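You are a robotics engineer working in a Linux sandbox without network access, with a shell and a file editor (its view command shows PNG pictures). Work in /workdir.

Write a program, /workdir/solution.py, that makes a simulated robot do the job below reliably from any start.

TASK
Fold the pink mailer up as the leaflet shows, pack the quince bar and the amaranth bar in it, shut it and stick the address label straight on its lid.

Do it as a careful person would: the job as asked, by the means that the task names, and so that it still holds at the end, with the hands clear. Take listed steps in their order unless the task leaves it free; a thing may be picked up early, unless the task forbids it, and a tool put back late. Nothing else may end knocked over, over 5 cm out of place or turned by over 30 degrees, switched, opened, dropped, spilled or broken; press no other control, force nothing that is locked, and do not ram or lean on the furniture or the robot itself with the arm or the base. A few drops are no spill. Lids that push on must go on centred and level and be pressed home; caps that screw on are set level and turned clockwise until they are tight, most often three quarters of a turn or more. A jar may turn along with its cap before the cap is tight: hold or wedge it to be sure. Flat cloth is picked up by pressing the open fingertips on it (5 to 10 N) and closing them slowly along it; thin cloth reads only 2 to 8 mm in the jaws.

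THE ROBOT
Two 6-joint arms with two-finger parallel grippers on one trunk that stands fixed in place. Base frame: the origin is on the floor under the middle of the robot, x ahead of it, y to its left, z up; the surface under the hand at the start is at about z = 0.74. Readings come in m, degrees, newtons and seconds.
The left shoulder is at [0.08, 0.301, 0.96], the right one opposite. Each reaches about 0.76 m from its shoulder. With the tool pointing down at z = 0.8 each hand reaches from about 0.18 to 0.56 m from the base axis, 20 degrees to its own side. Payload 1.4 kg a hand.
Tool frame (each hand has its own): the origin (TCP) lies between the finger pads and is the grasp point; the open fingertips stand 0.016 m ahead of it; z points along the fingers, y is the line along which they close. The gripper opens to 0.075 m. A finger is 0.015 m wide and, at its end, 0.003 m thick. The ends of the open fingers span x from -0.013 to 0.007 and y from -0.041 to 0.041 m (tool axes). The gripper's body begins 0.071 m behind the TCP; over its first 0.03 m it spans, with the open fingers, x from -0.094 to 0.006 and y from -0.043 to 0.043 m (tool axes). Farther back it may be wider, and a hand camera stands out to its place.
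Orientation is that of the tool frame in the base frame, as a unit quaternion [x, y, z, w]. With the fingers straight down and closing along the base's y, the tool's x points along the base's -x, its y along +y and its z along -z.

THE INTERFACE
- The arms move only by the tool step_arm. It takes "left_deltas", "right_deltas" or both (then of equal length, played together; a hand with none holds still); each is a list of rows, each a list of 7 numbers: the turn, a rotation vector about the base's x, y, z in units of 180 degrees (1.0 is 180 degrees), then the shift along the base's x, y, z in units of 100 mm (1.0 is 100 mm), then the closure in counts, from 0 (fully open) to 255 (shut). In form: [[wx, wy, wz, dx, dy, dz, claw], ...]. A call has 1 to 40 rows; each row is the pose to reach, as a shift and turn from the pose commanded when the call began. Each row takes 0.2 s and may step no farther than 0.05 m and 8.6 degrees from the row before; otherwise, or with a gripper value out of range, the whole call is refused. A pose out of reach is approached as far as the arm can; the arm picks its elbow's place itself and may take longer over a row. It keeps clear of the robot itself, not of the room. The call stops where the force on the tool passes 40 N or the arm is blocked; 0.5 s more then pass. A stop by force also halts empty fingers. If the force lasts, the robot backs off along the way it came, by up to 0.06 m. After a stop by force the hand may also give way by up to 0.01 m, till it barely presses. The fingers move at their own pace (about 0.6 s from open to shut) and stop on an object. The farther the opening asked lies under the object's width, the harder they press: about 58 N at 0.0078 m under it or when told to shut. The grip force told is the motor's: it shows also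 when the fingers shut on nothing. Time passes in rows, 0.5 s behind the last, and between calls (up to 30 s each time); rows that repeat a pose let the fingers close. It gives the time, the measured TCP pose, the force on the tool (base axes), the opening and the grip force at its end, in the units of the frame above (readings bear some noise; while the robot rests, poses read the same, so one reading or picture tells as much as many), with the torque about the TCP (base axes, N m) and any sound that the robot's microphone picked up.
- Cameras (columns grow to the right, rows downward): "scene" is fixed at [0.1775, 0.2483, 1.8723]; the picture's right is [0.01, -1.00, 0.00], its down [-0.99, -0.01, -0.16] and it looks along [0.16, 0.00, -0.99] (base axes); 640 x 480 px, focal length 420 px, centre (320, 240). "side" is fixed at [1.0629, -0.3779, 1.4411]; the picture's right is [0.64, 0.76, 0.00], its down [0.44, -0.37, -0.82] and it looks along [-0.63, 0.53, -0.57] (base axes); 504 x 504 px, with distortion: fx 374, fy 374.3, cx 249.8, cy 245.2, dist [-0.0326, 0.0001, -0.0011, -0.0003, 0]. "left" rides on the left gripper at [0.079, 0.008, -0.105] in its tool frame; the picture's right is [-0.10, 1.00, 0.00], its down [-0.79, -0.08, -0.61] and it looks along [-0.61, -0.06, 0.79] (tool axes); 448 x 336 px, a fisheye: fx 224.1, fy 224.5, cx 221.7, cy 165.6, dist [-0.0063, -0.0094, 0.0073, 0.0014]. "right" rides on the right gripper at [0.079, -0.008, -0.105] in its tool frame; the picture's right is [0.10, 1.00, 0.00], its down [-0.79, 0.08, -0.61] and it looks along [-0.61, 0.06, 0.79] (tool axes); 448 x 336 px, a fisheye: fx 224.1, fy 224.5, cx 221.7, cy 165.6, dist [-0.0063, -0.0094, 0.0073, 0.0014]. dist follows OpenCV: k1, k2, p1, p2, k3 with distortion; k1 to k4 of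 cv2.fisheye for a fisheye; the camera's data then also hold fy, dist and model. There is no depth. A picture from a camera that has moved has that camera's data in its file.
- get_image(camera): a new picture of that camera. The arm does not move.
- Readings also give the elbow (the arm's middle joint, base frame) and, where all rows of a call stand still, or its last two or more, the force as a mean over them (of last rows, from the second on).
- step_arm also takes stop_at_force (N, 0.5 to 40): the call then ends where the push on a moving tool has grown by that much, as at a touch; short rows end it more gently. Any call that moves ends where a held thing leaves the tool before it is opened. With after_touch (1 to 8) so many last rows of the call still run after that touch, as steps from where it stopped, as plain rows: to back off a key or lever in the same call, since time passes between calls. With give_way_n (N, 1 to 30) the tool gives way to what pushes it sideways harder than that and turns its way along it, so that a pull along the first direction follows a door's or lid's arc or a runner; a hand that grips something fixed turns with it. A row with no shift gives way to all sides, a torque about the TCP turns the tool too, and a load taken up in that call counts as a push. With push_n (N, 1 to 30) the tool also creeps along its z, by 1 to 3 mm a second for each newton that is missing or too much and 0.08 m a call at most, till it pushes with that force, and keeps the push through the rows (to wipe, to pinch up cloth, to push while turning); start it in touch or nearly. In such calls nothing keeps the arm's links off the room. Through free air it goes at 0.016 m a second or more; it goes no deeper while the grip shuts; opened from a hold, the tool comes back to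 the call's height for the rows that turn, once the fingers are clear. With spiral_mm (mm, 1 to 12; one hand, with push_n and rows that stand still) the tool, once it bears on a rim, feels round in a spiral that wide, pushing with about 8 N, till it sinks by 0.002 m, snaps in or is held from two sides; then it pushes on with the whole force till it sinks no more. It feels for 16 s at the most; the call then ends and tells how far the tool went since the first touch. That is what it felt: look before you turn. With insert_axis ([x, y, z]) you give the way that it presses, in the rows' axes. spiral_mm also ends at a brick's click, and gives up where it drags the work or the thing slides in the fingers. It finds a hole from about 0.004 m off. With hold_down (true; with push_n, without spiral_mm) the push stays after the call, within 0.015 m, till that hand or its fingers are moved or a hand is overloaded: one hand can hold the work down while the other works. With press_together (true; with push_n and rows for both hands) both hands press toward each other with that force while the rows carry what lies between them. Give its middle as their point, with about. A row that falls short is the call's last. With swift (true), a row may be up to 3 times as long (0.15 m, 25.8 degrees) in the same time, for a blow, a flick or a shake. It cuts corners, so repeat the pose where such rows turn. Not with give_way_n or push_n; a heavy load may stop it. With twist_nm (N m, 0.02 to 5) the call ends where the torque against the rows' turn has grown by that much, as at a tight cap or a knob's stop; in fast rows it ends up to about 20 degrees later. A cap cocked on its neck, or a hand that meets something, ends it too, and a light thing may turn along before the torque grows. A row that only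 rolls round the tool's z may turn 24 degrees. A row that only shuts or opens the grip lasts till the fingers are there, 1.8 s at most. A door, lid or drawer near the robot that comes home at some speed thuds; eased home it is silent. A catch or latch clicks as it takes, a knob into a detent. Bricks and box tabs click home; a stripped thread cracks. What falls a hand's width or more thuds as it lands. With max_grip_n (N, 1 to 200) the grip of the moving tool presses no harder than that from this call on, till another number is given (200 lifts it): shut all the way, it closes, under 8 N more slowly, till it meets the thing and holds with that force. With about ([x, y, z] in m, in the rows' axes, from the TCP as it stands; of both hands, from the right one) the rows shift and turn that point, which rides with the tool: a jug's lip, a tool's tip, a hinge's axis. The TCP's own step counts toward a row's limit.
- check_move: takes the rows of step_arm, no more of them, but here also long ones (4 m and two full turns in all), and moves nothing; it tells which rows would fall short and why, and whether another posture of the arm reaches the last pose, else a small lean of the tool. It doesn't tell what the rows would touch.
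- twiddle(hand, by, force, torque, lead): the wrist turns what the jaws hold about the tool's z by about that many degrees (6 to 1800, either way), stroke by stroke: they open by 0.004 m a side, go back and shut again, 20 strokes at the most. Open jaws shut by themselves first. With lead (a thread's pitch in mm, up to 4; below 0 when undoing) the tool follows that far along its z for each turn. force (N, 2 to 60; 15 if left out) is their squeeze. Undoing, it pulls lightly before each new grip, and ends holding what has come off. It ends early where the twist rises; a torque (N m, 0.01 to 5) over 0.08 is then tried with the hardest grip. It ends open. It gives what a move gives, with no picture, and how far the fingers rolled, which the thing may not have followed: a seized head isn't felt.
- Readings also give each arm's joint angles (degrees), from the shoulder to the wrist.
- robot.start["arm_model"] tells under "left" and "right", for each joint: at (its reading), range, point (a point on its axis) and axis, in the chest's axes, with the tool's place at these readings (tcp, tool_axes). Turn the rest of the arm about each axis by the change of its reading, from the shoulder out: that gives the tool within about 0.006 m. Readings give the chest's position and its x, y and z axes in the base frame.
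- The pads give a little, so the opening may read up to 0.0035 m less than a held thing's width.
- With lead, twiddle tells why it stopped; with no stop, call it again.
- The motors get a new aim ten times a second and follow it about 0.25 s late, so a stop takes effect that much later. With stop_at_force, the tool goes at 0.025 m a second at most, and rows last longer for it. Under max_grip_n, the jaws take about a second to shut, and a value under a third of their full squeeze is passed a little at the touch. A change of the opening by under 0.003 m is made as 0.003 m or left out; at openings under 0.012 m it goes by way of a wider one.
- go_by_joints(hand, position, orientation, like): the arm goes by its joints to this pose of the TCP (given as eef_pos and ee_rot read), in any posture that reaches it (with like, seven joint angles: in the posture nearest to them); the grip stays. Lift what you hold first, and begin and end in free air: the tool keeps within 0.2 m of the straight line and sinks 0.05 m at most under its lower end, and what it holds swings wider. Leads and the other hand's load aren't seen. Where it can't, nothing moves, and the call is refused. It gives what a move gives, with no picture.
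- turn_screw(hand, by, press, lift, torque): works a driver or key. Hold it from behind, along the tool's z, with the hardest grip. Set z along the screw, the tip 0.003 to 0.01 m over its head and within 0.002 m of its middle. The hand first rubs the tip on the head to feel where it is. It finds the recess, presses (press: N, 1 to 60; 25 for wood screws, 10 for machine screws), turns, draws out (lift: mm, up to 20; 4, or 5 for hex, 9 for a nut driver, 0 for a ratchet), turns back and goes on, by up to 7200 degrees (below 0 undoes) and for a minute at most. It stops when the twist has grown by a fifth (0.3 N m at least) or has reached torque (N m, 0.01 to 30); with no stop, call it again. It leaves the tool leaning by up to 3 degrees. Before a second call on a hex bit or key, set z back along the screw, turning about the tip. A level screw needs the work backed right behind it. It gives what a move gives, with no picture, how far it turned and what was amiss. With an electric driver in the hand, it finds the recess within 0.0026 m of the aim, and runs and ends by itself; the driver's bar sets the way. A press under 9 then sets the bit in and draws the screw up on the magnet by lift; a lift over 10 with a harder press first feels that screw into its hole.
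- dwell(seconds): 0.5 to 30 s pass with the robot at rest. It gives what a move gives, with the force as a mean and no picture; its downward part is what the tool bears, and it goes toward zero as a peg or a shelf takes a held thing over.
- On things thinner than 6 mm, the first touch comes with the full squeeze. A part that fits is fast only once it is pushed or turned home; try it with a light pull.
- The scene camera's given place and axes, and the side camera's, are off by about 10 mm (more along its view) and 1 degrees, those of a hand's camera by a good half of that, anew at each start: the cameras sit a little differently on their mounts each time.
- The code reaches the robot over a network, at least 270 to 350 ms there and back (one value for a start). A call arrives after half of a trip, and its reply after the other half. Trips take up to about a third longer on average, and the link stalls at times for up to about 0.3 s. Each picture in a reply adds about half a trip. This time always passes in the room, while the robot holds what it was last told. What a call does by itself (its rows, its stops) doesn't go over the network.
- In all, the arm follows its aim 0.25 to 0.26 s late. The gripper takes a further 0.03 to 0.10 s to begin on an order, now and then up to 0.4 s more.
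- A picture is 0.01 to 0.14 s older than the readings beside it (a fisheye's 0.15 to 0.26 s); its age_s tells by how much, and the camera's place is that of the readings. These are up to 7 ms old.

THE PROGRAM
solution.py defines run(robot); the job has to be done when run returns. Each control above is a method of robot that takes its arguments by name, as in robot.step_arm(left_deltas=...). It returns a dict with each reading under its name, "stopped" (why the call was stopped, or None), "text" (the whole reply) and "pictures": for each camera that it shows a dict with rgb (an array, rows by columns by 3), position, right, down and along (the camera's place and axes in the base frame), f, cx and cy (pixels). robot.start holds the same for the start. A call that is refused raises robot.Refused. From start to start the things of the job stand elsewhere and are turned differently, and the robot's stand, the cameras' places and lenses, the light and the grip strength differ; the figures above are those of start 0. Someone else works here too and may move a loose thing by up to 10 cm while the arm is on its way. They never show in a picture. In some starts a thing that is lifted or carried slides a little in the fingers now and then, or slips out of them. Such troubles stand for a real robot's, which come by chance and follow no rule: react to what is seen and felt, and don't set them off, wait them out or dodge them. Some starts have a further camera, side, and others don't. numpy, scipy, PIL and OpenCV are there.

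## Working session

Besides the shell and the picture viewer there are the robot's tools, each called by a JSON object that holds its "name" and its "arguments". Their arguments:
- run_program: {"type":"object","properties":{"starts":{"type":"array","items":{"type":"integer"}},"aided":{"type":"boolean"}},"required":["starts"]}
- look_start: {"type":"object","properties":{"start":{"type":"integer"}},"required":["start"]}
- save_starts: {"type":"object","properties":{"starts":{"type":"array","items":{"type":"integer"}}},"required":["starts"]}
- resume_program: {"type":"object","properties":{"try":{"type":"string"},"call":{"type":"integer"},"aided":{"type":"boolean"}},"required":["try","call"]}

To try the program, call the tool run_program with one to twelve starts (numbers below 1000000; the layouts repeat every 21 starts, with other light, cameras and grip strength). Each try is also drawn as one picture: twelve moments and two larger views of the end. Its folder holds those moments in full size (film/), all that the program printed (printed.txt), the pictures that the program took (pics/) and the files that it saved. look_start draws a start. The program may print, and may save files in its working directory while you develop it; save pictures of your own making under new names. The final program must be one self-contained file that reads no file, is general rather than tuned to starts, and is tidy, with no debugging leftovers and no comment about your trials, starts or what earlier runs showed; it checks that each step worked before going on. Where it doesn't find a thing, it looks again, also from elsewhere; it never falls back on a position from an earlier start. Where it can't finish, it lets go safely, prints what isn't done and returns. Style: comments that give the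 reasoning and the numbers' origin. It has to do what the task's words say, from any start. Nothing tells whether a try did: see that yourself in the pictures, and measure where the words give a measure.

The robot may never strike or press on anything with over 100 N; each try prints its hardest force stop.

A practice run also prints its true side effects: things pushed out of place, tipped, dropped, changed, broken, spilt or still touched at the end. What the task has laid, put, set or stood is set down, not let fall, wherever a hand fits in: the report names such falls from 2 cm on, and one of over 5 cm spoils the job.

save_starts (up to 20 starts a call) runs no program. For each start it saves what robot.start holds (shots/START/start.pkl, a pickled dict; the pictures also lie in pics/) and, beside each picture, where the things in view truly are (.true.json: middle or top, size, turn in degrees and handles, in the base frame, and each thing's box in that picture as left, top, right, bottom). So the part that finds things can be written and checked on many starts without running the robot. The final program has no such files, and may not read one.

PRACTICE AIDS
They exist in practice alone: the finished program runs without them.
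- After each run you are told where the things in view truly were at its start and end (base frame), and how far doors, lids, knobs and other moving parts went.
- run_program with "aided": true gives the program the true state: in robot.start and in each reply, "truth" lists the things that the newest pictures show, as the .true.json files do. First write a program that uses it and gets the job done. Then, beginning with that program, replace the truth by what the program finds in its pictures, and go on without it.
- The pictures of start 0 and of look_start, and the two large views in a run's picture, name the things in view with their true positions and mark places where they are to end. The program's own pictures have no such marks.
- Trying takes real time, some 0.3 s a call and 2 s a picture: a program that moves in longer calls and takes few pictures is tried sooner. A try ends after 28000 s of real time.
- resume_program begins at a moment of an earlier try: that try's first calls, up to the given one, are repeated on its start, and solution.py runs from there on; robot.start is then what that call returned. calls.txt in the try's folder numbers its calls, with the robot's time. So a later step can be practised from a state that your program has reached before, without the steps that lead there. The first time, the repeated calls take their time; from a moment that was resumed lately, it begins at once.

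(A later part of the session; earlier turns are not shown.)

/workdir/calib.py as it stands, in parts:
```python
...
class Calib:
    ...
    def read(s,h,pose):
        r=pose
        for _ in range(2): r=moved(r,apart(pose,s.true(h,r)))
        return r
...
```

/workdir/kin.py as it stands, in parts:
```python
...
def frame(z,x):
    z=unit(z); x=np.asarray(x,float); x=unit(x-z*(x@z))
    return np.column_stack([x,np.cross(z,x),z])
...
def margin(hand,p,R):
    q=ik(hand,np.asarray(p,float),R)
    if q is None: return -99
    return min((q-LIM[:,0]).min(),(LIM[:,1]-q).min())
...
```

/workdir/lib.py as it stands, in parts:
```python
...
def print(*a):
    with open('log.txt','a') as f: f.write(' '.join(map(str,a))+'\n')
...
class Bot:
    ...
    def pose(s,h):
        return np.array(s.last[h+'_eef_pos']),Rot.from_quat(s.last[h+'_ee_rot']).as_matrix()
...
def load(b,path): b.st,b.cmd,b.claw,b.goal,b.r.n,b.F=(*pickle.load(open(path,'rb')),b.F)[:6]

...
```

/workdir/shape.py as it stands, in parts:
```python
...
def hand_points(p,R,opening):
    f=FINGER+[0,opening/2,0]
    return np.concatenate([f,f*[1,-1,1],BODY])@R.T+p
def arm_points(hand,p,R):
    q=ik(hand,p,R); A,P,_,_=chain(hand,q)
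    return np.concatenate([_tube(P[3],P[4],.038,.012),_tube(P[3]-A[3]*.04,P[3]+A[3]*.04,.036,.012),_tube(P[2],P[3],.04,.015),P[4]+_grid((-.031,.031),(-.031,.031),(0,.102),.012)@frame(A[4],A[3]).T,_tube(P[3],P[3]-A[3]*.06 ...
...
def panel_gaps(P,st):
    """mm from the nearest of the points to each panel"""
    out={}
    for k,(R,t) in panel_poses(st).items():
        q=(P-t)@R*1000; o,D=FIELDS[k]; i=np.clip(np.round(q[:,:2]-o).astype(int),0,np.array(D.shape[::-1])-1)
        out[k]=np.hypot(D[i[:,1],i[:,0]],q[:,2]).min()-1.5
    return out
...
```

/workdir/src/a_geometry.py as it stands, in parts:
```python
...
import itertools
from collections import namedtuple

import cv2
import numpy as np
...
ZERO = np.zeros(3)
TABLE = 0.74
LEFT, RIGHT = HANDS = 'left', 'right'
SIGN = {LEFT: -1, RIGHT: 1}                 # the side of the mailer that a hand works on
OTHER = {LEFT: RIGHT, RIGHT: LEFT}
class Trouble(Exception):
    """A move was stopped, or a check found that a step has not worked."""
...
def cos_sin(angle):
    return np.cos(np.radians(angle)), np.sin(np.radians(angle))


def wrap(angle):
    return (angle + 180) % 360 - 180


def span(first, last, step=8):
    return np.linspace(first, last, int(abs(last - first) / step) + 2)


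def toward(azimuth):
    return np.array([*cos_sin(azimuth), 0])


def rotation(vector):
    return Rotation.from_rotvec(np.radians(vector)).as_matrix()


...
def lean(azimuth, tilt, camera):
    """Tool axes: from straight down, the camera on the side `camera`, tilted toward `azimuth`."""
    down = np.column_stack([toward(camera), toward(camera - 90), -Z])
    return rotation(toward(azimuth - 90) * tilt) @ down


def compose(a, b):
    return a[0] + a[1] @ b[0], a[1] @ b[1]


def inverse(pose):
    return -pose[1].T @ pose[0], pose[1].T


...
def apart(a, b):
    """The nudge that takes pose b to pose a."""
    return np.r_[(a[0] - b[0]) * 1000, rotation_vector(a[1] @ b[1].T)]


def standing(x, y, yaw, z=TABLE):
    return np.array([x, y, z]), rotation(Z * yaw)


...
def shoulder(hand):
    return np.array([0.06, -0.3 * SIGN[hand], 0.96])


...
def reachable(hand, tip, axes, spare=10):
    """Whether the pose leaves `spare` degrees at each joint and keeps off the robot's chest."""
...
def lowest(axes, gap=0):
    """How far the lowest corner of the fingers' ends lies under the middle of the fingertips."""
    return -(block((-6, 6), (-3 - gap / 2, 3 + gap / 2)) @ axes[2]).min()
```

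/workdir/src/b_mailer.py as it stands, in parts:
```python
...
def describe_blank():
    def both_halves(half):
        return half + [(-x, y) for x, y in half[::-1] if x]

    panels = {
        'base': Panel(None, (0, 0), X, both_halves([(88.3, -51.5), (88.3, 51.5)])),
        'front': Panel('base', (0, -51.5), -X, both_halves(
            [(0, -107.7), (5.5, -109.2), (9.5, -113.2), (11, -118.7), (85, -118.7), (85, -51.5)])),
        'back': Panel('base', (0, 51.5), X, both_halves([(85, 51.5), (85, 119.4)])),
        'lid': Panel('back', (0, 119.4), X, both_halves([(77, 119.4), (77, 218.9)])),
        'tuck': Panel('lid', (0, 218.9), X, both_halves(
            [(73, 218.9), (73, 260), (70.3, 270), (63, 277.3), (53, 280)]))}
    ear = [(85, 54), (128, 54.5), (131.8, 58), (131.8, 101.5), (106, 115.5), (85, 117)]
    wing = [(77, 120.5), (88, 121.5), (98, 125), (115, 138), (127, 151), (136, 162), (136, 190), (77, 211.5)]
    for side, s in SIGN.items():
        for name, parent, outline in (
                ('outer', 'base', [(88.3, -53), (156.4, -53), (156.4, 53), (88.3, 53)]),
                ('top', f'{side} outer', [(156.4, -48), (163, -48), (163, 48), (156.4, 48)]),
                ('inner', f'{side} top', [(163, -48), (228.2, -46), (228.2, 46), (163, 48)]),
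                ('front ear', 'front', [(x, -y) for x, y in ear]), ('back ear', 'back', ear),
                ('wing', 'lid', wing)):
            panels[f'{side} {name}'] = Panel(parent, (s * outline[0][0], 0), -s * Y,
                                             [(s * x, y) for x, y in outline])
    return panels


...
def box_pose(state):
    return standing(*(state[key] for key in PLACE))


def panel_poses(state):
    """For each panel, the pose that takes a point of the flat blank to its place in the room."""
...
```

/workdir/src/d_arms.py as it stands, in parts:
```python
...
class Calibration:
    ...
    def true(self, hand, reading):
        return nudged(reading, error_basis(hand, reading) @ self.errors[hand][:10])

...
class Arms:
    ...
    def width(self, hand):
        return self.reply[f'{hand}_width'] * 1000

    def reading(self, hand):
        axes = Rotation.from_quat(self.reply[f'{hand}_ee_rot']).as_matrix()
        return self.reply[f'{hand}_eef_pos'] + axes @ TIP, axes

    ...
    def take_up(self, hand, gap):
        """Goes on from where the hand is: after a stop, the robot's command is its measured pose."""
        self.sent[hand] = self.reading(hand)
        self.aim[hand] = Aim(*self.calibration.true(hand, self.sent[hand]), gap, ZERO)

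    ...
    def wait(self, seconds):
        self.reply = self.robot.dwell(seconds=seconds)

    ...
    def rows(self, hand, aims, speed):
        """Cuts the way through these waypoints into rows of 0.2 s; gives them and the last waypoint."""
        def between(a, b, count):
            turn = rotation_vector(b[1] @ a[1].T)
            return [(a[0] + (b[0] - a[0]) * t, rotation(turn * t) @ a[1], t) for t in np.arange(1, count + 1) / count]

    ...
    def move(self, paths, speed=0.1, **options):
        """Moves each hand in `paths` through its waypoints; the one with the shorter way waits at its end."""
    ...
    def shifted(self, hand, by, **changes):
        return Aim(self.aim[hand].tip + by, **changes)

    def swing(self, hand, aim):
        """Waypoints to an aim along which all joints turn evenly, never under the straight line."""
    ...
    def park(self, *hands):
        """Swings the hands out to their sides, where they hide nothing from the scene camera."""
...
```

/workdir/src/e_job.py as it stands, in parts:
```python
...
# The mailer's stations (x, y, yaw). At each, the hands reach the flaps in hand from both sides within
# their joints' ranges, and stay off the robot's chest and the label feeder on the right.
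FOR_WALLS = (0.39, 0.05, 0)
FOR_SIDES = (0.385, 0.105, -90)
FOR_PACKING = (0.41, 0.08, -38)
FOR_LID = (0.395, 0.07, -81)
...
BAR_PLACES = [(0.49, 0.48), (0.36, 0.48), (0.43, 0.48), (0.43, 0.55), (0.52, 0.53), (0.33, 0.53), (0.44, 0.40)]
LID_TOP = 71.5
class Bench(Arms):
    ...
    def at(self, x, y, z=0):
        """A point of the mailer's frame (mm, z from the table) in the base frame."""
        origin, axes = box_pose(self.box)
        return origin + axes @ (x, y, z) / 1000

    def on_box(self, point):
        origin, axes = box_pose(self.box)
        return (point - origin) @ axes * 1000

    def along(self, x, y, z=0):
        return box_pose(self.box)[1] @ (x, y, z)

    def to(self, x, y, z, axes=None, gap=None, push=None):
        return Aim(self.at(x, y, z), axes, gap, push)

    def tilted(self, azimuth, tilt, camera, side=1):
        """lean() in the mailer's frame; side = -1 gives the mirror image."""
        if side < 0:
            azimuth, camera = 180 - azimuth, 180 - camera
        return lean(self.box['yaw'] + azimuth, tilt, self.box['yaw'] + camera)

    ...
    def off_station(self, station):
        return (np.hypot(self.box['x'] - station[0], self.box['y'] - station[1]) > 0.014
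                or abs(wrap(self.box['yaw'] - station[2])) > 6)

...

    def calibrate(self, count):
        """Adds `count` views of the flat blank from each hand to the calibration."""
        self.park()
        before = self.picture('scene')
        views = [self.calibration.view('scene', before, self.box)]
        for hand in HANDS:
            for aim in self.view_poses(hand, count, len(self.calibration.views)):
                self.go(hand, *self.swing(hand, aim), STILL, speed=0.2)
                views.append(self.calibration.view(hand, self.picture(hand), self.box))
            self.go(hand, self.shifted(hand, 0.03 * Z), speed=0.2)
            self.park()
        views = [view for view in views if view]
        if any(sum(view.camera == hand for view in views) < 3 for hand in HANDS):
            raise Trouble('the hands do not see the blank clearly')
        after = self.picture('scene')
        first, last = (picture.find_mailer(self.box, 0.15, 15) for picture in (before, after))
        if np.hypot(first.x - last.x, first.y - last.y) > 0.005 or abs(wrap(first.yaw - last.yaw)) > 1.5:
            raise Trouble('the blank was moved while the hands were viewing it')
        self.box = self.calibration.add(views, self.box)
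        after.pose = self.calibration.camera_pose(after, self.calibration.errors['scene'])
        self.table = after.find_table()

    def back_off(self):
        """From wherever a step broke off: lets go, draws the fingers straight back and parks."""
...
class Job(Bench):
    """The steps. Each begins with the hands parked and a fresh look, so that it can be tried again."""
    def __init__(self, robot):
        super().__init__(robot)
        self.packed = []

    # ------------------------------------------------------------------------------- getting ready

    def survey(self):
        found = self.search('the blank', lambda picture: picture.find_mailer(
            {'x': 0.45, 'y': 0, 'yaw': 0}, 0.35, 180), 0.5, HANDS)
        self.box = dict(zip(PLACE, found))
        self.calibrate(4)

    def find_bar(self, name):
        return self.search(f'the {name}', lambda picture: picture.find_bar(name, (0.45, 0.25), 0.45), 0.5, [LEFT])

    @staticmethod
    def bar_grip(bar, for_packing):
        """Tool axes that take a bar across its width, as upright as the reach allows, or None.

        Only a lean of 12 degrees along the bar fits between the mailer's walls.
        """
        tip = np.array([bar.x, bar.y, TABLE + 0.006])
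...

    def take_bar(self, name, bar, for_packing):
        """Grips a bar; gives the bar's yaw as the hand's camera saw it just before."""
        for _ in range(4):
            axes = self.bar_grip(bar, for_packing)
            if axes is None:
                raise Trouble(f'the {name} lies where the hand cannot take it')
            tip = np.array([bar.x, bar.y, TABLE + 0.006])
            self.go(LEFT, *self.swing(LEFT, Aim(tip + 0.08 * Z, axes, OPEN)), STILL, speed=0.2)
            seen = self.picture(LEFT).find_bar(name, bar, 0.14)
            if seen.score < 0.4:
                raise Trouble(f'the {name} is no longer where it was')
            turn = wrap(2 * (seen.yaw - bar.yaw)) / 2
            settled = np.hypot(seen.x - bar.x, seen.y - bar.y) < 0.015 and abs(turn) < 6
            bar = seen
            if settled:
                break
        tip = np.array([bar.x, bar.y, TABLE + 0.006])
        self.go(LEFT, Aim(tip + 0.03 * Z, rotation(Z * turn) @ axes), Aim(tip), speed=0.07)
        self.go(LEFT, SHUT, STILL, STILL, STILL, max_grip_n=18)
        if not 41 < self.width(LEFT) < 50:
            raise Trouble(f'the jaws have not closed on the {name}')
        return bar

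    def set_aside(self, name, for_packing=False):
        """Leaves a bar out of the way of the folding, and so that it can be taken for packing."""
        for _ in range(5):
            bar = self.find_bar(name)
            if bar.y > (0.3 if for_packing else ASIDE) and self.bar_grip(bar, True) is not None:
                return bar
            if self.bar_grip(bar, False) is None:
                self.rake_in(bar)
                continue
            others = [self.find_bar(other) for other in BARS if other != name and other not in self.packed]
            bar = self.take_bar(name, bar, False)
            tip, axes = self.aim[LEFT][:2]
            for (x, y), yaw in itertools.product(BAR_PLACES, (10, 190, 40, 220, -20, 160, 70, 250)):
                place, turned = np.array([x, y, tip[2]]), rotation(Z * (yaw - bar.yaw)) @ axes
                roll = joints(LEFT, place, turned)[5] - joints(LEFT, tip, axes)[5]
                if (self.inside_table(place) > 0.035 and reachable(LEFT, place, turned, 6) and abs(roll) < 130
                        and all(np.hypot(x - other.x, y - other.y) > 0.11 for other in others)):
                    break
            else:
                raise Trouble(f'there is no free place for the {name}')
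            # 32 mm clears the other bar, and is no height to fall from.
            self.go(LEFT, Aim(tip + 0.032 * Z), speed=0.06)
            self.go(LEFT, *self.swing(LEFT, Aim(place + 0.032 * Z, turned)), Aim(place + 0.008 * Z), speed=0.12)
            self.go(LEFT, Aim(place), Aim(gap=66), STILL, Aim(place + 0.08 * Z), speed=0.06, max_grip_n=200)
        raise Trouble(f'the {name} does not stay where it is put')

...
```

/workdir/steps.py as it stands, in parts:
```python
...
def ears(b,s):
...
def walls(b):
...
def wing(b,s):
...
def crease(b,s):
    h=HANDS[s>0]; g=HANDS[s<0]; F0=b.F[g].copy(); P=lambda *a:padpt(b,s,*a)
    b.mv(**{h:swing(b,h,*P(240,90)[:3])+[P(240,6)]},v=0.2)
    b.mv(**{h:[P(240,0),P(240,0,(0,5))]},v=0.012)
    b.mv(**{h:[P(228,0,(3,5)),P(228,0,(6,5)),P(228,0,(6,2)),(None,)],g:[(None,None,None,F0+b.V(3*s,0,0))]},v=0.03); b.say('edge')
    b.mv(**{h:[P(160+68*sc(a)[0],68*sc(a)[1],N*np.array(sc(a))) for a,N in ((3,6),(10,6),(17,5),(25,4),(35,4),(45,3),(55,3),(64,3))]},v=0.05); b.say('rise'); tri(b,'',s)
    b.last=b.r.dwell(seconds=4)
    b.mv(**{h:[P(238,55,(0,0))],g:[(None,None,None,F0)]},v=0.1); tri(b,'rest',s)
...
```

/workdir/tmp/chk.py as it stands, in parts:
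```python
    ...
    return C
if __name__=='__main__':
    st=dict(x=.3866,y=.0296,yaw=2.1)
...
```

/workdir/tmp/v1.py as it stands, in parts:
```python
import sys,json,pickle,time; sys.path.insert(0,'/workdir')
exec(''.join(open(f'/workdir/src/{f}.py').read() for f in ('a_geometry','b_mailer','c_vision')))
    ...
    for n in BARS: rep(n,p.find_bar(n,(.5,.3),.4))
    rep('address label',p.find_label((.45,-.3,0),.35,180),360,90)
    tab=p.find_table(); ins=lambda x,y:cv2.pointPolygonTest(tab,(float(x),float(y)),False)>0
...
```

```bash
cd /workdir && cat > src/f_fold.py <<'E'
    # ------------------------------------------------------------------ ways of touching the mailer

    def pad(self, x, y, z, axes, push=None):
        """With the jaws 60 mm apart, the lower finger's pad at (x, y) and its end z over the table.

        The pads grip card far better than the fingers' backs do, so a pad can lift a flap by its edge.
        """
        to_pad = -np.sign(axes[2, 1]) * axes[:, 1] * 0.03
        return Aim(self.at(x, y, z) + Z * (lowest(axes, 60) + to_pad[2]) - to_pad, axes, 60, push)

    def straddling(self, side, outward, back=30):
        """Tool axes with the jaws across a side wall, leaning back from the lid and out from the box."""
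        return rotation(self.along(0, side) * outward) @ self.tilted(90, back, 270)

    def pin(self, hand, x, y, z=3):
        """Holds the mailer down with the shut fingertips: it is so light that it would slide or tip."""
        self.go(hand, self.to(x, y, z), Aim(push=-17 * Z), speed=0.03)

    def against_wall(self, wall, x, radius, angles, force=4, axes=None, off=4.5):
        """Waypoints on the outside of the front or back wall as it turns through these angles."""
        out = 1 if wall == 'back' else -1
        return [self.to(x, out * (51.5 + radius * c + off * s), 1.5 + radius * s - off * c, axes,
                        push=self.along(0, -out * s, c) * force) for c, s in map(cos_sin, angles)]

    def overfold(self, hand, wall, x, radius):
        """Presses a wall on to about 150 degrees, where its ears meet the side flaps, and lets it set."""
        for angle, force in ((150, 8), (152, 12), (152, 16)):
            self.go(hand, *self.against_wall(wall, x, radius, [angle], force), speed=0.04)
            _, y, z = self.on_box(self.tip(hand))
            out = (y if wall == 'back' else -y) - 51.5
            if np.degrees(np.arctan2(z - 1.5, out) + np.arcsin(4.5 / np.hypot(out, z - 1.5))) > 151:
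                break
        self.wait(7)

    def round_lid(self):
        """The left hand's way from its side to the open box, over the wing if the lid stands between."""
        axes = self.tilted(0, 12, 180)
        way = [self.to(-150, 110, 200, axes), self.to(-140, -25, 195, axes)]
        return way if self.box['yaw'] > -65 else [self.to(-170, -30, 170, axes)]

    def come_round_lid(self, gap):
        first, *others = self.round_lid()
        return self.swing(LEFT, first._replace(gap=gap)) + others

    def pinch(self, hand, aim, thickness, push=ZERO):
        """Comes down over a wall with the jaws open and shuts them on it."""
        self.go(hand, aim, SHUT, STILL, Aim(push=push), speed=0.08)
        if abs(self.width(hand) - thickness) > 0.35 * thickness + 0.8:
            raise Trouble('the jaws have not closed on the wall')

    def carry(self, station):
        """Takes the open mailer by its front wall to a station, 5 mm over the table."""
        for _ in range(3):
            if not self.off_station(station):
                return
            grip = self.to(-35, -51.5, 42, self.tilted(0, 10, 180))
            above = Aim(grip.tip - 0.07 * grip.axes[:, 2] + 0.02 * Z, grip.axes)
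            self.go(LEFT, *self.come_round_lid(44), above, Aim(grip.tip - 0.04 * grip.axes[:, 2]), speed=0.18)
            self.pinch(LEFT, grip, 2.5)
            held = compose(inverse(box_pose(self.box)), grip[:2])
            start = np.array([self.box[key] for key in PLACE])
            way = [compose(standing(*place), held) for place in
                   np.linspace(start, (*station[:2], start[2] + wrap(station[2] - start[2])), 16)]
            self.go(LEFT, *(Aim(tip + 0.005 * Z, axes) for tip, axes in way), Aim(*way[-1]), speed=0.08)
            self.box.update(zip(PLACE, station))
            self.go(LEFT, Aim(gap=36), STILL, self.shifted(LEFT, -0.08 * way[-1][1][:, 2]), speed=0.08)
            self.go(LEFT, *self.round_lid()[::-1], speed=0.18)
            self.park()
            self.look()
        raise Trouble('the mailer does not come to its station')

    # ----------------------------------------------------------------- leaflet 2: front and back wall

    def start_folds(self):
        """Gets the front and the back wall off the table, so that a finger fits under them.

        Pushed end on by a pad, base and front wall rise as one strut about the back crease. With a
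        finger under the raised front wall, pressing the base down again then breaks the front crease.
        """
        for _ in range(3):
            self.look({'front': (0, 22), 'back': (0, 17)})
            if self.box['front'] > 13 and self.box['back'] > 10:
                return
            pinning, pushing, inward = self.tilted(-75, 25, 180), self.tilted(90, 6, 180), self.along(0, 1)
            rest = CARD + lowest(pinning) * 1000
            self.move({LEFT: self.swing(LEFT, self.to(25, 75, 100, pinning, 0)) + [self.to(25, 75, rest + 8)],
                       RIGHT: self.swing(RIGHT, self.pad(30, -130, 90, pushing)) + [self.pad(30, -130, 6, pushing)]},
                      speed=0.2)
            self.move({LEFT: [self.to(25, 75, rest - 1), Aim(push=-17 * Z)],
                       RIGHT: [self.pad(30, -130, 0, pushing), Aim(push=-9 * Z)]}, speed=0.012)
            # The front edge is 170 mm from the back crease; the pad is aimed 3 mm into it with 10 N.
            self.move({LEFT: [Aim(push=-17 * Z - 6 * inward)],
                       RIGHT: [self.pad(30, -115.5, 0, pushing, 3 * inward - 9 * Z), Aim(push=10 * inward - 9 * Z),
                               Aim(push=10 * inward - 2 * Z), STILL]}, speed=0.03)
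            self.go(RIGHT, *(self.pad(30, 51.5 - 167 * c, 167 * s, pushing, 10 * (inward * c - Z * s))
                             for c, s in map(cos_sin, (1, *range(4, 53, 4)))), speed=0.12)
            self.wait(2)
            self.move({LEFT: [Aim(push=-17 * Z)], RIGHT: [RELAX, self.shifted(RIGHT, -0.035 * inward)]}, speed=0.08)
            self.go(RIGHT, self.to(30, -160, 70), self.to(30, -160, 18, self.tilted(86, 45, 180), 0),
                    self.to(30, -88, 18))
            self.go(LEFT, RELAX, self.shifted(LEFT, 0.08 * Z), self.to(45, 12, 85, self.tilted(-70, 25, 180)))
            self.pin(LEFT, 45, 12)
            self.go(RIGHT, *self.against_wall('front', 30, 50, span(25, 48)), speed=0.08)
            self.go(RIGHT, *self.against_wall('front', 30, 50, span(48, 20), 0), self.to(30, -140, 20),
                    self.to(30, -140, 110), speed=0.12)
            self.go(LEFT, RELAX, self.to(30, 30, 110), self.to(10, 150, 160), speed=0.15)
            self.park()
        raise Trouble('the walls do not come off the table')

    def raise_back(self):
        """Works a finger under the lid's far end and in toward the back crease, and folds that over."""
        for _ in range(3):
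            self.look({'front': (22,), 'back': (17, 45, 80)})
            if self.box['back'] > 62:
                return
            under = np.clip(228 * cos_sin(self.box['back'])[1] - 18, 26, 45)
            self.move({RIGHT: self.swing(RIGHT, self.to(-40, -110, 110, self.tilted(80, 47, 170), 0))
                       + [self.to(-40, -85, 70), self.to(-40, -36, 14)],
                       LEFT: self.swing(LEFT, self.to(0, 320, 140, self.tilted(-55, 62, 205), 0))
                       + [self.to(0, 300, under, self.tilted(-68, 66, 195))]}, speed=0.18)
            self.pin(RIGHT, -40, -32, 5)
            self.go(LEFT, self.to(0, 250, under), *(
                self.against_wall('back', 0, radius, [angle], 200 / radius)[0]
                for angle, radius in ((20, 205), (28, 195), (40, 160), (52, 135), (58, 95), (64, 52))))
            # The hand rears up as the lid comes over, to keep its body off the card.
            steeper = self.tilted(-76, 55, 192)
            self.go(LEFT, *self.against_wall('back', 0, 52, span(68, 85)),
                    *self.against_wall('back', 0, 52, [92], axes=steeper),
                    *self.against_wall('back', 0, 52, [100, *span(108, 135)], axes=self.tilted(-85, 42, 190)),
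                    speed=0.08)
            self.overfold(LEFT, 'back', 0, 52)
            self.go(LEFT, *self.against_wall('back', 0, 52, span(135, 100), 0),
                    *self.against_wall('back', 0, 52, [80], 0, steeper), self.to(10, 130, 45), self.to(10, 160, 80))
            self.move({LEFT: [self.to(-20, 230, 150)],
                       RIGHT: [RELAX, self.to(-40, -45, 50), self.to(-20, -130, 120)]}, speed=0.15)
            self.park()
        raise Trouble('the back wall does not stand')

    def raise_front(self):
        for _ in range(3):
            self.look({'front': (22, 50, 80), 'back': (80,)})
            if self.box['front'] > 62:
                return
            # The left hand comes over the standing lid to hold the base next to the back wall.
            over = [self.to(-80, 140, 255, self.tilted(-35, 30, 160), 0), self.to(-45, 5, 255),
                    self.to(-25, 0, 130, self.tilted(-40, 6, 180))]
            self.move({LEFT: self.swing(LEFT, over[0]) + over[1:] + [self.to(-25, 22, 14)],
                       RIGHT: self.swing(RIGHT, self.to(40, -150, 100, self.tilted(88, 48, 170), 0))
                       + [self.to(40, -140, 14)]}, speed=0.16)
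            self.pin(LEFT, -25, 24)
            self.go(RIGHT, self.to(35, -100, 14), *self.against_wall('front', 35, 48, span(25, 133)), speed=0.08)
            self.overfold(RIGHT, 'front', 35, 48)
            self.go(RIGHT, *self.against_wall('front', 35, 48, span(133, 70), 0), self.to(35, -110, 50),
                    self.to(35, -130, 120))
            self.go(LEFT, RELAX, self.to(-25, 10, 100), over[2], over[1]._replace(axes=over[0].axes), over[0],
                    speed=0.15)
            self.park()
        raise Trouble('the front wall does not stand')

    # -------------------------------------------------------------------------------- leaflet 3: ears

    def turn_in_ears(self, hand):
        """Folds this hand's two ears over and lets them set, while the other hand pins the base."""
        side, other = SIGN[hand], OTHER[hand]

        def against_ear(wall, angle, off=4.5, force=3):
            # Past 100 degrees, the ear's push leans its wall out again, to about 63 degrees.
            lean_out = self.box[wall] + (63 - self.box[wall]) * np.clip(angle / 40 - 2.5, 0, 1)
            ear = f'{hand} {wall} ear'
            origin, axes = panel_poses({**self.box, ear: angle, wall: lean_out})[ear]
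            azimuth = 180 - 30 * np.clip(angle / 110, 0, 1)
            return Aim(origin + axes @ (side * 121, 72 if wall == 'back' else -72, -off) / 1000,
                       self.tilted(azimuth, 48, azimuth + 90, side), push=axes[:, 2] * force)

        def backed(aim, distance):
            return Aim(aim.tip - distance * aim.axes[:, 2], aim.axes)

        self.move({other: self.swing(other, self.to(-55 * side, -50, 130, self.straddling(-side, 8, 20), 0))
                   + [self.to(-38 * side, -14, 14)],
                   hand: self.swing(hand, self.to(170 * side, -92, 100, self.tilted(180, 48, 270, side), 0))},
                  speed=0.2)
        self.pin(other, -36 * side, -12)
        for wall, farthest in (('front', 140), ('back', 154)):
            start, end = against_ear(wall, 0, 30, 0), against_ear(wall, 60, 10, 0)
            if wall == 'back':
                self.go(hand, self.to(190 * side, -20, 60), self.to(180 * side, 92, 60, start.axes), speed=0.15)
            self.go(hand, backed(start, 0.04), start, speed=0.15)
            self.go(hand, *(against_ear(wall, angle) for angle in span(0, farthest, 12)), speed=0.08)
            self.wait(5)
            self.go(hand, *(against_ear(wall, angle, force=0) for angle in span(farthest, 80, 15)),
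                    Aim(end.tip), Aim(backed(end, 0.05).tip))
            self.box.update({f'{hand} {wall} ear': 88, wall: 68})

    def square_back(self, hand):
        """Sets the back wall upright again: leaning over 8 degrees, its ear blocks the side wall."""
        side = SIGN[hand]
        high, flat = self.tilted(180, 48, 270, side), self.tilted(180, 60, 270, side)
        # The finger comes in low, under the wing.
        self.go(hand, self.to(185 * side, 40, 75, high, 0), self.to(165 * side, 84, 40, flat),
                self.to(130 * side, 84, 26), self.to(78 * side, 84, 25), speed=0.15)
        self.go(hand, *self.against_wall('back', 78 * side, 28, (65, 80, 94)), speed=0.05)
        self.go(hand, self.to(78 * side, 72, 25, push=ZERO), self.to(130 * side, 76, 26), self.to(165 * side, 84, 40),
                self.to(185 * side, 40, 85, high), speed=0.15)
        self.box['back'] = 86

    def square_front(self, hand):
        side = SIGN[hand]
        self.go(hand, self.to(185 * side, -20, 75), self.to(150 * side, -85, 60, self.tilted(176, 48, 268, side)),
                self.to(80 * side, -85, 38), speed=0.15)
        self.go(hand, *self.against_wall('front', 80 * side, 40, (70, 80, 94), 3, off=10), speed=0.05)
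        self.go(hand, *self.against_wall('front', 80 * side, 40, [70], 0, off=10), self.to(80 * side, -85, 38),
                self.to(170 * side, -85, 75), speed=0.15)
        self.box['front'] = 86

    def fold_ears(self):
        self.look({'front': (78,), 'back': (78,)})
        self.carry(FOR_SIDES)
        self.turn_in_ears(RIGHT)
        self.go(LEFT, RELAX, self.to(-55, -50, 130), speed=0.15)
        self.turn_in_ears(LEFT)
        self.square_back(LEFT)
        self.square_front(LEFT)
        self.move({LEFT: [self.to(-190, -70, 130)],
                   RIGHT: [RELAX, self.to(55, -50, 130), self.to(190, -50, 140)]}, speed=0.15)
        self.park()

    # ------------------------------------------------------------------- leaflet 4 and 5: side walls

    def lift_side_flap(self, hand):
        """Breaks the flap's creases with a pad on its edge, so that its end stays off the table."""
        side, other = SIGN[hand], OTHER[hand]
        axes = self.straddling(side, 6, 15)

        def edge(x, z, inward=0, down=0):
            return self.pad(side * x, -30, z, axes, self.along(-side * inward, 0, -down))

        # Pushed end on with 6 N, the 68 mm inner wall rises about the double crease at x = 160.
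        holding = self.aim[other].push
        self.go(hand, *self.swing(hand, edge(240, 90)), edge(240, 6), speed=0.2)
        self.go(hand, edge(240, 0), edge(240, 0, 0, 5), speed=0.012)
        self.move({hand: [edge(228, 0, 3, 5), edge(228, 0, 6, 5), edge(228, 0, 6, 2), STILL],
                   other: [Aim(push=holding + self.along(3 * side, 0))]}, speed=0.03)
        arc = ((3, 6), (10, 6), (17, 5), (25, 4), (35, 4), (45, 3), (55, 3), (64, 3))
        self.go(hand, *(edge(*(68 * np.array(cos_sin(angle)) + (160, 0)), *force * np.array(cos_sin(angle)))
                        for angle, force in arc), speed=0.05)
        self.wait(4)
        self.move({hand: [edge(238, 55)], other: [Aim(push=holding)]})
        # The pad then gets under the raised end and pushes on, which breaks the crease at the base too.
        self.go(hand, edge(240, 5), speed=0.15)
        self.go(hand, *(edge(x, z, 2) for x, z in (
            (222, 5), (212, 13), (200, 29), (188, 48), (160, 72), (130, 90), (95, 100))), speed=0.06)
        self.wait(3)
        self.go(hand, edge(140, 90), edge(215, 80), edge(225, 125), speed=0.12)

    def roll_side(self, hand):
        """The outer finger stands the wall up, and the inner one rolls the inner wall over the ears."""
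        side = SIGN[hand]

        def inner_finger(x, z, outward, gap, inward=0, down=0):
            c, s = cos_sin(outward)
            return self.to(side * (x + gap / 2 * c), -14, z - gap / 2 * s, self.straddling(side, outward), gap,
                           self.along(-side * inward, 0, -down))

        def on_inner_wall(angle, radius, outward, gap):
            c, s = cos_sin(angle)           # over the horizontal, about the wall's top at (86, 69)
            return inner_finger(86 - radius * c + 3 * s, 69 + radius * s + 3 * c, outward, gap, 4 * s, 4 * c)

        self.go(hand, inner_finger(228, 120, 36, 0), inner_finger(220, 54, 36, 0), inner_finger(185, 48, 48, 0),
                speed=0.12)
        self.go(hand, *(inner_finger(*step, 1) for step in (
            (165, 52, 48, 0), (150, 64, 48, 15), (132, 76, 48, 35), (110, 82, 50, 50), (85, 84, 50, 50))), speed=0.06)
        self.go(hand, inner_finger(62, 84, 50, 52, 3, 1), on_inner_wall(20, 42, 45, 68), speed=0.06)
        for steps in (((0, 42, 32, 58), (-15, 42, 24, 52), (-30, 42, 15, 46)), ((-45, 42, 8, 38), (-58, 44, 0, 32))):
            self.go(hand, *(on_inner_wall(*step) for step in steps), speed=0.06)

    def seat_side(self, hand):
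        """Squeezes the double wall flat and drags its tab down into the slot; tells whether it clicked."""
        side = SIGN[hand]
        self.heard = ''
        self.go(hand, self.to(77 * side, -8, 30, self.straddling(side, 0), 34, ZERO), self.to(77 * side, -8, 16),
                speed=0.05)
        for grip in (12, 18):
            # A hard squeeze low down takes the tab over the floor; three plies of card read 8.5 mm.
            self.go(hand, self.to(84 * side, -8, 17, gap=0), STILL, STILL, speed=0.03, max_grip_n=200)
            if not 6 < self.width(hand) < 12:
                break
            self.go(hand, Aim(gap=22), STILL, self.to(83 * side, -8, 28), speed=0.03)
            self.go(hand, self.to(84 * side, -8, 28, gap=0), STILL, STILL, STILL, max_grip_n=grip)
            self.go(hand, self.to(84 * side, -8, 20, push=-12 * Z), STILL, speed=0.008)
            self.go(hand, self.to(84 * side, -8, 22, gap=22, push=ZERO), speed=0.05, max_grip_n=200)
            if 'click' in self.heard:
                break
        self.go(hand, Aim(gap=28, push=ZERO), self.to(85 * side, -40, 90), max_grip_n=200)
        return 'click' in self.heard

    def fold_side(self, hand):
        side, other = SIGN[hand], OTHER[hand]
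        self.look({f'{hand} outer': (0, 30, 60), f'{hand} top': (0, 40), f'{hand} inner': (0, 40)})
        self.carry(FOR_SIDES)
        # A fingertip on the base would not withstand the side pushes; a pinch of the front wall does.
        self.go(other, *self.swing(other, self.to(-60 * side, -62, 125, self.tilted(0, 46, 180, side), 44)),
                self.to(-38 * side, -54, 85), speed=0.2)
        self.pinch(other, self.to(-38 * side, -52, 50), 2.5, -12 * Z)
        for attempt in range(4):
            if attempt:
                self.go(hand, self.to(190 * side, -30, 115), speed=0.12)
                self.square_back(hand)
                self.go(hand, self.to(215 * side, 0, 115), speed=0.12)
            if attempt % 2 == 0:
                self.lift_side_flap(hand)
            self.roll_side(hand)
            if self.seat_side(hand):
                break
        else:
            raise Trouble(f'the tab of the {hand} wall does not click home')
        self.box.update({f'{hand} {name}': 90 for name in ('outer', 'top', 'inner', 'front ear', 'back ear')},
                        front=89, back=89)
        self.go(hand, self.to(130 * side, -45, 130), self.to(210 * side, -55, 150), speed=0.15)
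        self.go(other, RELAX, Aim(gap=36), STILL, self.to(-38 * side, -54, 85), self.to(-90 * side, -62, 125),
                self.to(-200 * side, -50, 145), speed=0.15)
        self.park()

E
cat > src/g_finish.py <<'E'
    # ------------------------------------------------------------------------------------- packing

    def pack(self, name):
        """Lays a bar along the box, in its middle: the wings and the tuck flap need the room around."""
        floor = CARD + sum(BARS[other][0] for other in self.packed)
        self.look({'lid': (0,)})
        self.carry(FOR_PACKING)
        self.take_bar(name, self.set_aside(name, for_packing=True), True)
        way = self.round_lid() + [self.to(-40, -15, 110), self.to(0, -6, 90), self.to(0, -3, floor + 26)]
        self.go(LEFT, self.shifted(LEFT, 0.1 * Z), *way, speed=0.15)
        self.go(LEFT, self.to(0, -3, floor + 6), speed=0.02)
        # At 54 mm the fingers are just off the bar, and still clear of the walls.
        self.go(LEFT, Aim(gap=54), STILL, *way[:-3:-1], STILL, speed=0.15, max_grip_n=200)
        seen = self.picture(LEFT).find_bar(name, self.at(0, 0), 0.05, floor)
        self.go(LEFT, *way[-3::-1], speed=0.18)
        self.park()
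        if seen.score < 0.3:
            raise Trouble(f'the {name} is not in the mailer')
        self.packed.append(name)

    # -------------------------------------------------------------------------- leaflet 6 and 7: lid

    def fold_wing(self, hand):
        """Folds a wing over, with the second finger behind the lid, while the other hand holds the box."""
        side, other = SIGN[hand], OTHER[hand]
        self.look({'lid': (0,)})
        self.carry(FOR_LID)
        holding, axes = self.straddling(side, 0), self.tilted(180, 60, 0, side)
        grip = self.to(-85 * side, -26, 52, holding)
        above = [self.to(-100 * side, -50, 130, holding, 40), Aim(grip.tip - 0.04 * holding[:, 2])]

        def against_wing(angle):
            radius, (c, s) = np.interp(angle, (110, 150), (42, 50)), cos_sin(angle)
            x, y = 77 + radius * c + 2 * s, 54.5 - radius * s + 3 * c
            gap = max(56 - y, 0)            # the rear finger stays at the lid's back, y = 56
            return self.to(side * x, y + gap / 2, 120, axes, gap)

        self.move({other: self.swing(other, above[0]) + above[1:],
                   hand: self.swing(hand, self.to(185 * side, 20, 135, axes, 0))}, speed=0.2)
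        self.pinch(other, grip, 8.6, -5 * Z)
        self.go(hand, self.to(175 * side, 72, 125), self.to(119 * side, 72, 120), speed=0.15)
        for angles in (span(0, 60, 10), span(70, 110, 10), span(118, 154)):
            self.go(hand, *map(against_wing, angles), speed=0.04)
        self.wait(7)
        self.go(hand, *map(against_wing, span(154, 70, 12)), self.to(185 * side, 20, 135), speed=0.08)
        self.box[f'{hand} wing'] = 88
        self.go(other, RELAX, Aim(gap=40), STILL, *above[::-1], self.to(-200 * side, -50, 140), speed=0.12)
        self.park()

    def shut_lid(self):
        """Creases the lid and its tuck flap, and steers the flap in behind the front wall."""
        def outside(lid, radius, tuck=None, off=4.5):
            """(y, z) just outside the lid or, given its angle, the tuck flap; and the way that folds it."""
            def up(angle):
                return np.array([-cos_sin(angle)[1], cos_sin(angle)[0]])

            hinge, angle = np.array([52, 69.5]), lid
            if tuck is not None:
                hinge, angle = hinge + 99.5 * up(lid), lid + tuck
            return hinge + radius * up(angle) - off * up(angle + 90), up(angle + 90)

        def rolled(angle):
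            return rotation(self.along(1, 0) * angle) @ self.tilted(0, 30, 180)

        def on_lid(lid, radius, force):
            point, inward = outside(lid, radius, off=6)
            return self.to(28, *point, self.tilted(0, 50, 270), 0, self.along(0, *inward) * force)

        def on_tuck(lid, tuck, force, off=4.5):
            point, inward = outside(lid, 52, tuck, off)
            return self.to(28, *point, rolled(np.interp(lid + tuck, (60, 150), (10, 35))), 0,
                           self.along(0, *inward) * force)

        def on_edge(y, z, roll, force):
            return self.to(28, y, z, rolled(roll), 0, self.along(0, force))

        def fingers_at(front, rear, force=0):
            y, z = rear - front
            return self.to(28, *(front + rear) / 2, rolled(np.degrees(np.arctan2(z, y))), np.hypot(y, z),
                           self.along(0, force))

        def on_both(lid, tuck, force, off=1.5, radius=40):
            return fingers_at(outside(lid, radius, tuck, off)[0], outside(lid, 99.5 - radius, off=off)[0], force)

        self.look({'lid': (0, 20, 42)})
        # The right hand holds the box down by its right wall's top, leaning out of the wing's way.
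        self.move({LEFT: self.swing(LEFT, self.to(-150, 90, 170, self.tilted(0, 50, 270), 0)) + [self.to(28, 85, 160)],
                   RIGHT: self.swing(RIGHT, self.to(130, -20, 115, self.straddling(1, 32, 25), 0))
                   + [self.to(100, 0, 80), self.to(83.5, 0, 80)]}, speed=0.18)
        self.go(RIGHT, self.to(83, 0, 73), Aim(push=-17 * Z), speed=0.02)
        # Taken to 76 degrees with the wings inside, the lid comes to rest at about 42.
        for angles in (span(0, 40), span(48, 76)):
            self.go(LEFT, *(on_lid(angle, 80 - angle / 4, 2) for angle in angles), speed=0.06)
            if self.on_box(self.tip(LEFT))[1] - self.on_box(self.aim[LEFT].tip)[1] > 13:
                raise Trouble('a wing catches on the rim')
        self.go(LEFT, *(on_lid(angle, 70, 0) for angle in span(76, 25, 12)), self.to(0, 20, 190),
                on_tuck(42, 0, 0, 40), on_tuck(42, 0, 0, 12), speed=0.12)
        # A push on the tuck flap first shuts the lid, and then folds the flap down outside the front wall.
        self.go(LEFT, *(on_tuck(*step) for step in (
            (42, 0, 0), (60, 3, 1), (75, 8, 1), (86, 16, 1.5), (87, 35, 2), (85, 52, 3))), speed=0.04)
        # Led up and back by its edge, the flap lifts the lid again and folds to about 150 degrees.
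        for steps in (((-92, 34, 25, 2), (-92, 19, 22, 2)), ((-90, 41, 20, 3), (-80, 64, 20, 3)),
                      ((-64, 78, 22, 4), (-44, 81, 25, 5)), ((-26, 79, 30, 6),)):
            self.go(LEFT, *(on_edge(*step) for step in steps), speed=0.04)
        self.wait(6)
        self.go(LEFT, on_edge(-60, 82, 30, 0), on_edge(-95, 85, 30, 0), on_edge(-90, 135, 25, 0),
                on_edge(-45, 175, 10, 0), on_both(42, 80, 0, 17.5, 26), on_both(42, 80, 0, 5.5, 38), speed=0.06)
        # Pinched over its crease to 108 degrees or more, the flap's edge comes down inside the box.
        for step in ((44, 96, 2), (47, 116, 3), (62, 114, 2)):
            self.go(LEFT, on_both(*step), speed=0.03)
        self.go(LEFT, fingers_at(np.array([-62, 77]), outside(64, 60, off=1.5)[0]),
                fingers_at(np.array([-72, 62]), outside(80, 60, off=1.5)[0]), speed=0.03)
        self.go(LEFT, self.shifted(LEFT, 0.07 * Z), speed=0.05)
        self.move({LEFT: [self.to(0, -28, 135, self.tilted(0, 15, 180), 0)], RIGHT: [RELAX, self.to(130, 0, 115)]})
        self.go(LEFT, self.to(0, -30, 95), self.to(0, -30, LID_TOP), speed=0.03)
        self.go(LEFT, Aim(push=-14 * Z), STILL)
        self.move({LEFT: [self.to(0, -30, 130, push=ZERO)], RIGHT: [self.to(190, -20, 140)]})
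        self.park()
        self.box.update(lid=90, tuck=90)
        self.look({'lid': (90, 65, 42)})
        if self.box['lid'] < 80:
            raise Trouble('the lid does not stay shut')

    # ------------------------------------------------------------------------------ leaflet 8: label

    @staticmethod
    def label_aim(label, pitch, camera_side, bend, gap, shift=ZERO):
        """The lower finger 12 mm under the label's free end, with that end bent up by `bend` degrees.

        The end stands out 24 mm over the feeder's peel bar, and bends there.
        """
        into = toward(label.yaw)
        axes = lean(label.yaw, 90 - pitch, label.yaw + 90 * camera_side)
        upward = into * cos_sin(pitch)[1] + Z * cos_sin(pitch)[0]
        end = -16 * into + 24 * (Z * cos_sin(bend)[1] - into * cos_sin(bend)[0])
        return Aim(np.array([label.x, label.y, FEEDER_TOP]) + (end + 12 * axes[:, 2] + gap / 2 * upward + shift) / 1000,
                   axes, gap)

    def label_grip(self, label):
        """The side for the camera and the flattest pitch of the fingers that the arm allows."""
        behind = -22 * toward(label.yaw)
        for camera_side, pitch in itertools.product((-1, 1), range(40, 76, 5)):
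            if all(reachable(RIGHT, *self.label_aim(label, pitch, camera_side, 0, 52, behind + up * Z)[:2], 5)
                   for up in (-6, 30, 70)):
                return pitch, camera_side
        raise Trouble('the label lies out of reach')

    def turn_box(self):
        """Turns the shut box some 25 degrees to the left, with a push at the front wall's right end."""
        axes = self.tilted(120, 25, 300)
        self.go(RIGHT, *self.swing(RIGHT, self.to(75, -80, 110, axes, 0)), self.to(75, -72, 25), speed=0.2)
        self.go(RIGHT, self.to(77, -50, 25), self.to(86, -8, 25), self.to(95, -30, 25), self.to(110, -50, 110), speed=0.05)
        self.park()
        self.box['yaw'] += 22
        self.look()

    def peel_label(self, label):
        """Takes the label by its free end; gives the side that the hand's camera is on."""
        for _ in range(4):
            pitch, camera_side = self.label_grip(label)
            # Off to the side, the camera sees the whole label past the fingers.
            view = self.label_aim(label, pitch, camera_side, 0, 52, 55 * Z - 22 * toward(label.yaw))
            aside = view._replace(tip=view.tip - 0.035 * view.axes[:, 0])
            self.go(RIGHT, *self.swing(RIGHT, aside if reachable(RIGHT, *aside[:2], 2) else view), STILL, speed=0.2)
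            seen = self.picture(RIGHT).find_label(label, 0.13, 30)
            if seen.score < 0.6:
                raise Trouble('the label is no longer where it was')
            settled = np.hypot(seen.x - label.x, seen.y - label.y) < 0.015 and abs(wrap(seen.yaw - label.yaw)) < 5
            label = seen
            if settled:
                break

        def aim(bend, gap, shift=ZERO):
            return self.label_aim(label, pitch, camera_side, bend, gap, shift)

        behind = -22 * toward(label.yaw)
        self.go(RIGHT, aim(0, 52, behind + 45 * Z), aim(0, 52, behind - 6 * Z), speed=0.12)
        self.go(RIGHT, aim(0, 52, -6 * Z), STILL, speed=0.04)
        # The pad lifts the end without sliding on its glue, and stays put while the upper finger closes.
        self.go(RIGHT, *(aim(bend, 52) for bend in span(0, 0.7 * pitch, 12)), STILL,
                *(aim(0.7 * pitch, gap) for gap in (40, 28, 16, 8, 0)), STILL, STILL, speed=0.03)
        back = -0.03 * self.aim[RIGHT].axes[:, 2]
        self.go(RIGHT, self.shifted(RIGHT, back), self.shifted(RIGHT, 1.5 * back + 0.09 * Z), STILL, speed=0.04)
        if self.picture(RIGHT).find_label(label, 0.02, 10).score > 0.75:
            raise Trouble('the label has stayed on the feeder')
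        return camera_side

    def stick_label(self):
        """Lays the label across the lid, 17 mm right of its middle as the leaflet shows, and presses it on."""
        label = self.search('the label', lambda picture: picture.find_label((0.45, -0.3, 0), 0.35, 180), 0.78, [RIGHT])
        self.look()
        if self.label_grip(label)[1] > 0 and self.box['yaw'] < -66:
            self.turn_box()                 # with its camera on the left, the wrist cannot roll far enough
        camera_side = self.peel_label(label)
        axes = self.tilted(90, 45, 90 + 90 * camera_side)

        def laying(slope, up=0):
            # The far end comes down at y = 40. The free 53 mm then sink flat; 15 mm stay along the fingers.
            c, s = cos_sin(slope)
            return self.to(17, 40 - 53.3 * c - 10.4, LID_TOP + 53.3 * s + 10.4 + up, axes)

        def press(y):
            self.go(LEFT, self.to(17, y, LID_TOP + 15), self.to(17, y, LID_TOP + 5))
            self.go(LEFT, self.to(17, y, LID_TOP), Aim(push=-6 * Z), STILL, speed=0.02)

        self.move({RIGHT: self.swing(RIGHT, laying(45, 45)) + [laying(45, 12), STILL],
                   LEFT: self.swing(LEFT, self.to(-110, 80, 170, self.tilted(-30, 38, 150), 0))}, speed=0.15)
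        self.go(RIGHT, *map(laying, span(45, 0)), STILL, speed=0.03)
        # The left hand holds the label down while the right one draws its finger off the glue.
        self.go(LEFT, self.to(7, 32, LID_TOP + 30))
        press(24)
        self.go(RIGHT, self.shifted(RIGHT, 0.002 * Z, gap=14), STILL, self.shifted(RIGHT, self.along(0, -0.03, 0.001)),
                speed=0.03)
        self.go(RIGHT, self.to(57, -75, 130), self.to(150, -60, 150))
        for y in (0, -18, -32, 34):
            self.go(LEFT, RELAX, self.shifted(LEFT, 0.015 * Z))
            press(y)
        self.go(LEFT, RELAX, self.shifted(LEFT, 0.03 * Z), self.to(-110, 0, 170), speed=0.12)
        self.park()


def run(robot):
    job = Job(robot)
    steps = [('find the blank', job.survey), ('set the bars aside', job.clear_table),
             ('bring the blank within reach', job.bring_blank), ('start the folds', job.start_folds),
             ('raise the back wall', job.raise_back), ('raise the front wall', job.raise_front),
             ('fold the ears', job.fold_ears)]
    steps += [(f'fold the {hand} side wall', partial(job.fold_side, hand)) for hand in HANDS]
    steps += [(f'pack the {name}', partial(job.pack, name)) for name in BARS]
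    steps += [(f'fold the {hand} wing', partial(job.fold_wing, hand)) for hand in (RIGHT, LEFT)]
    steps += [('shut the lid', job.shut_lid), ('stick the label on', job.stick_label)]
    for number, (name, step) in enumerate(steps):
        if not job.attempt(name, step):
            print('Not done: ' + '; '.join(name for name, _ in steps[number:]))
            return
    print('The mailer is folded, packed, shut and labelled.')
E
python - <<'E'
p='/workdir/src/a_geometry.py'; s=open(p).read(); s=s.replace("from collections import namedtuple\n","from collections import namedtuple\nfrom functools import partial\n"); open(p,'w').write(s)
p='/workdir/src/e_job.py'; s=open(p).read()
s=s.replace('''        self.packed = []

''','''        self.packed = []

    def attempt(self, name, step, tries=4):
        """Runs a step, backing off and starting it over after any trouble; tells whether it got done."""
        for _ in range(tries):
            try:
                step()
                return True
            except Trouble as trouble:
                print(f'Trouble while trying to {name}: {trouble}')
            for _ in range(3):
                try:
                    self.back_off()
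                    break
                except Trouble as trouble:
                    print(f'Trouble while backing off: {trouble}')
        return False

''',1); open(p,'w').write(s)
E
cat > mk.sh <<'E'
#!/bin/sh
cd /workdir && cat src/[a-g]_*.py > main.py
E
chmod +x mk.sh; ./mk.sh; python -c "import main"; wc main.py
cat > dry2.py <<'E'
"""offline run of main.py with an ideal robot and ideal vision: joint margins, hand gaps, panel gaps, feeder/bar gaps"""
import sys,json,inspect; sys.path.insert(0,'/workdir')
import numpy as np, main as M, shape as S, kin
from main import *
def truth(k):
    T=json.load(open(f'/workdir/shots/{k}/pics/000_scene.true.json')); T=T if isinstance(T,list) else T.get('things',T); return {t['name']:t for t in T}
LAB=[(np.array(t['centre']),t['yaw']+90) for t in (truth(k)['address label'] for k in range(21))]
def boxgap(P,c,a,xr,yr,top):
    q=(P-[c[0],c[1],0])@rotation(Z*a); d=np.c_[np.maximum(np.maximum(xr[0]-q[:,0],q[:,0]-xr[1]),0),np.maximum(abs(q[:,1])-yr,0),np.maximum(q[:,2]-top,0)]
    return np.linalg.norm(d,axis=1).min()*1000
OLD={**{f'{h} {n}':o+h[0].upper() for h in HANDS for n,o in (('outer','outer'),('top','top'),('inner','inner'),('front ear','fear'),('back ear','bear'),('wing','wing'))}}
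class Fake:
    class Refused(Exception): pass
    def __init__(s):
        s.pose={h:(shoulder(h)+[.25,0,0],lean(0,0,180)) for h in HANDS}; s.claw={h:0 for h in HANDS}; s.start=s.reply(); s.t=0; s.thick=2.5; s.bars=True; s.feed=range(21); s.quiet=False
    def reply(s):
        d=dict(stopped=None,text='',heard='click')
        for h in HANDS: d.update({h+'_eef_pos':s.pose[h][0],h+'_ee_rot':Rotation.from_matrix(s.pose[h][1]).as_quat(),h+'_width':max(getattr(s,'thick',0)/1000,.075*(1-s.claw[h]/255))})
        return d
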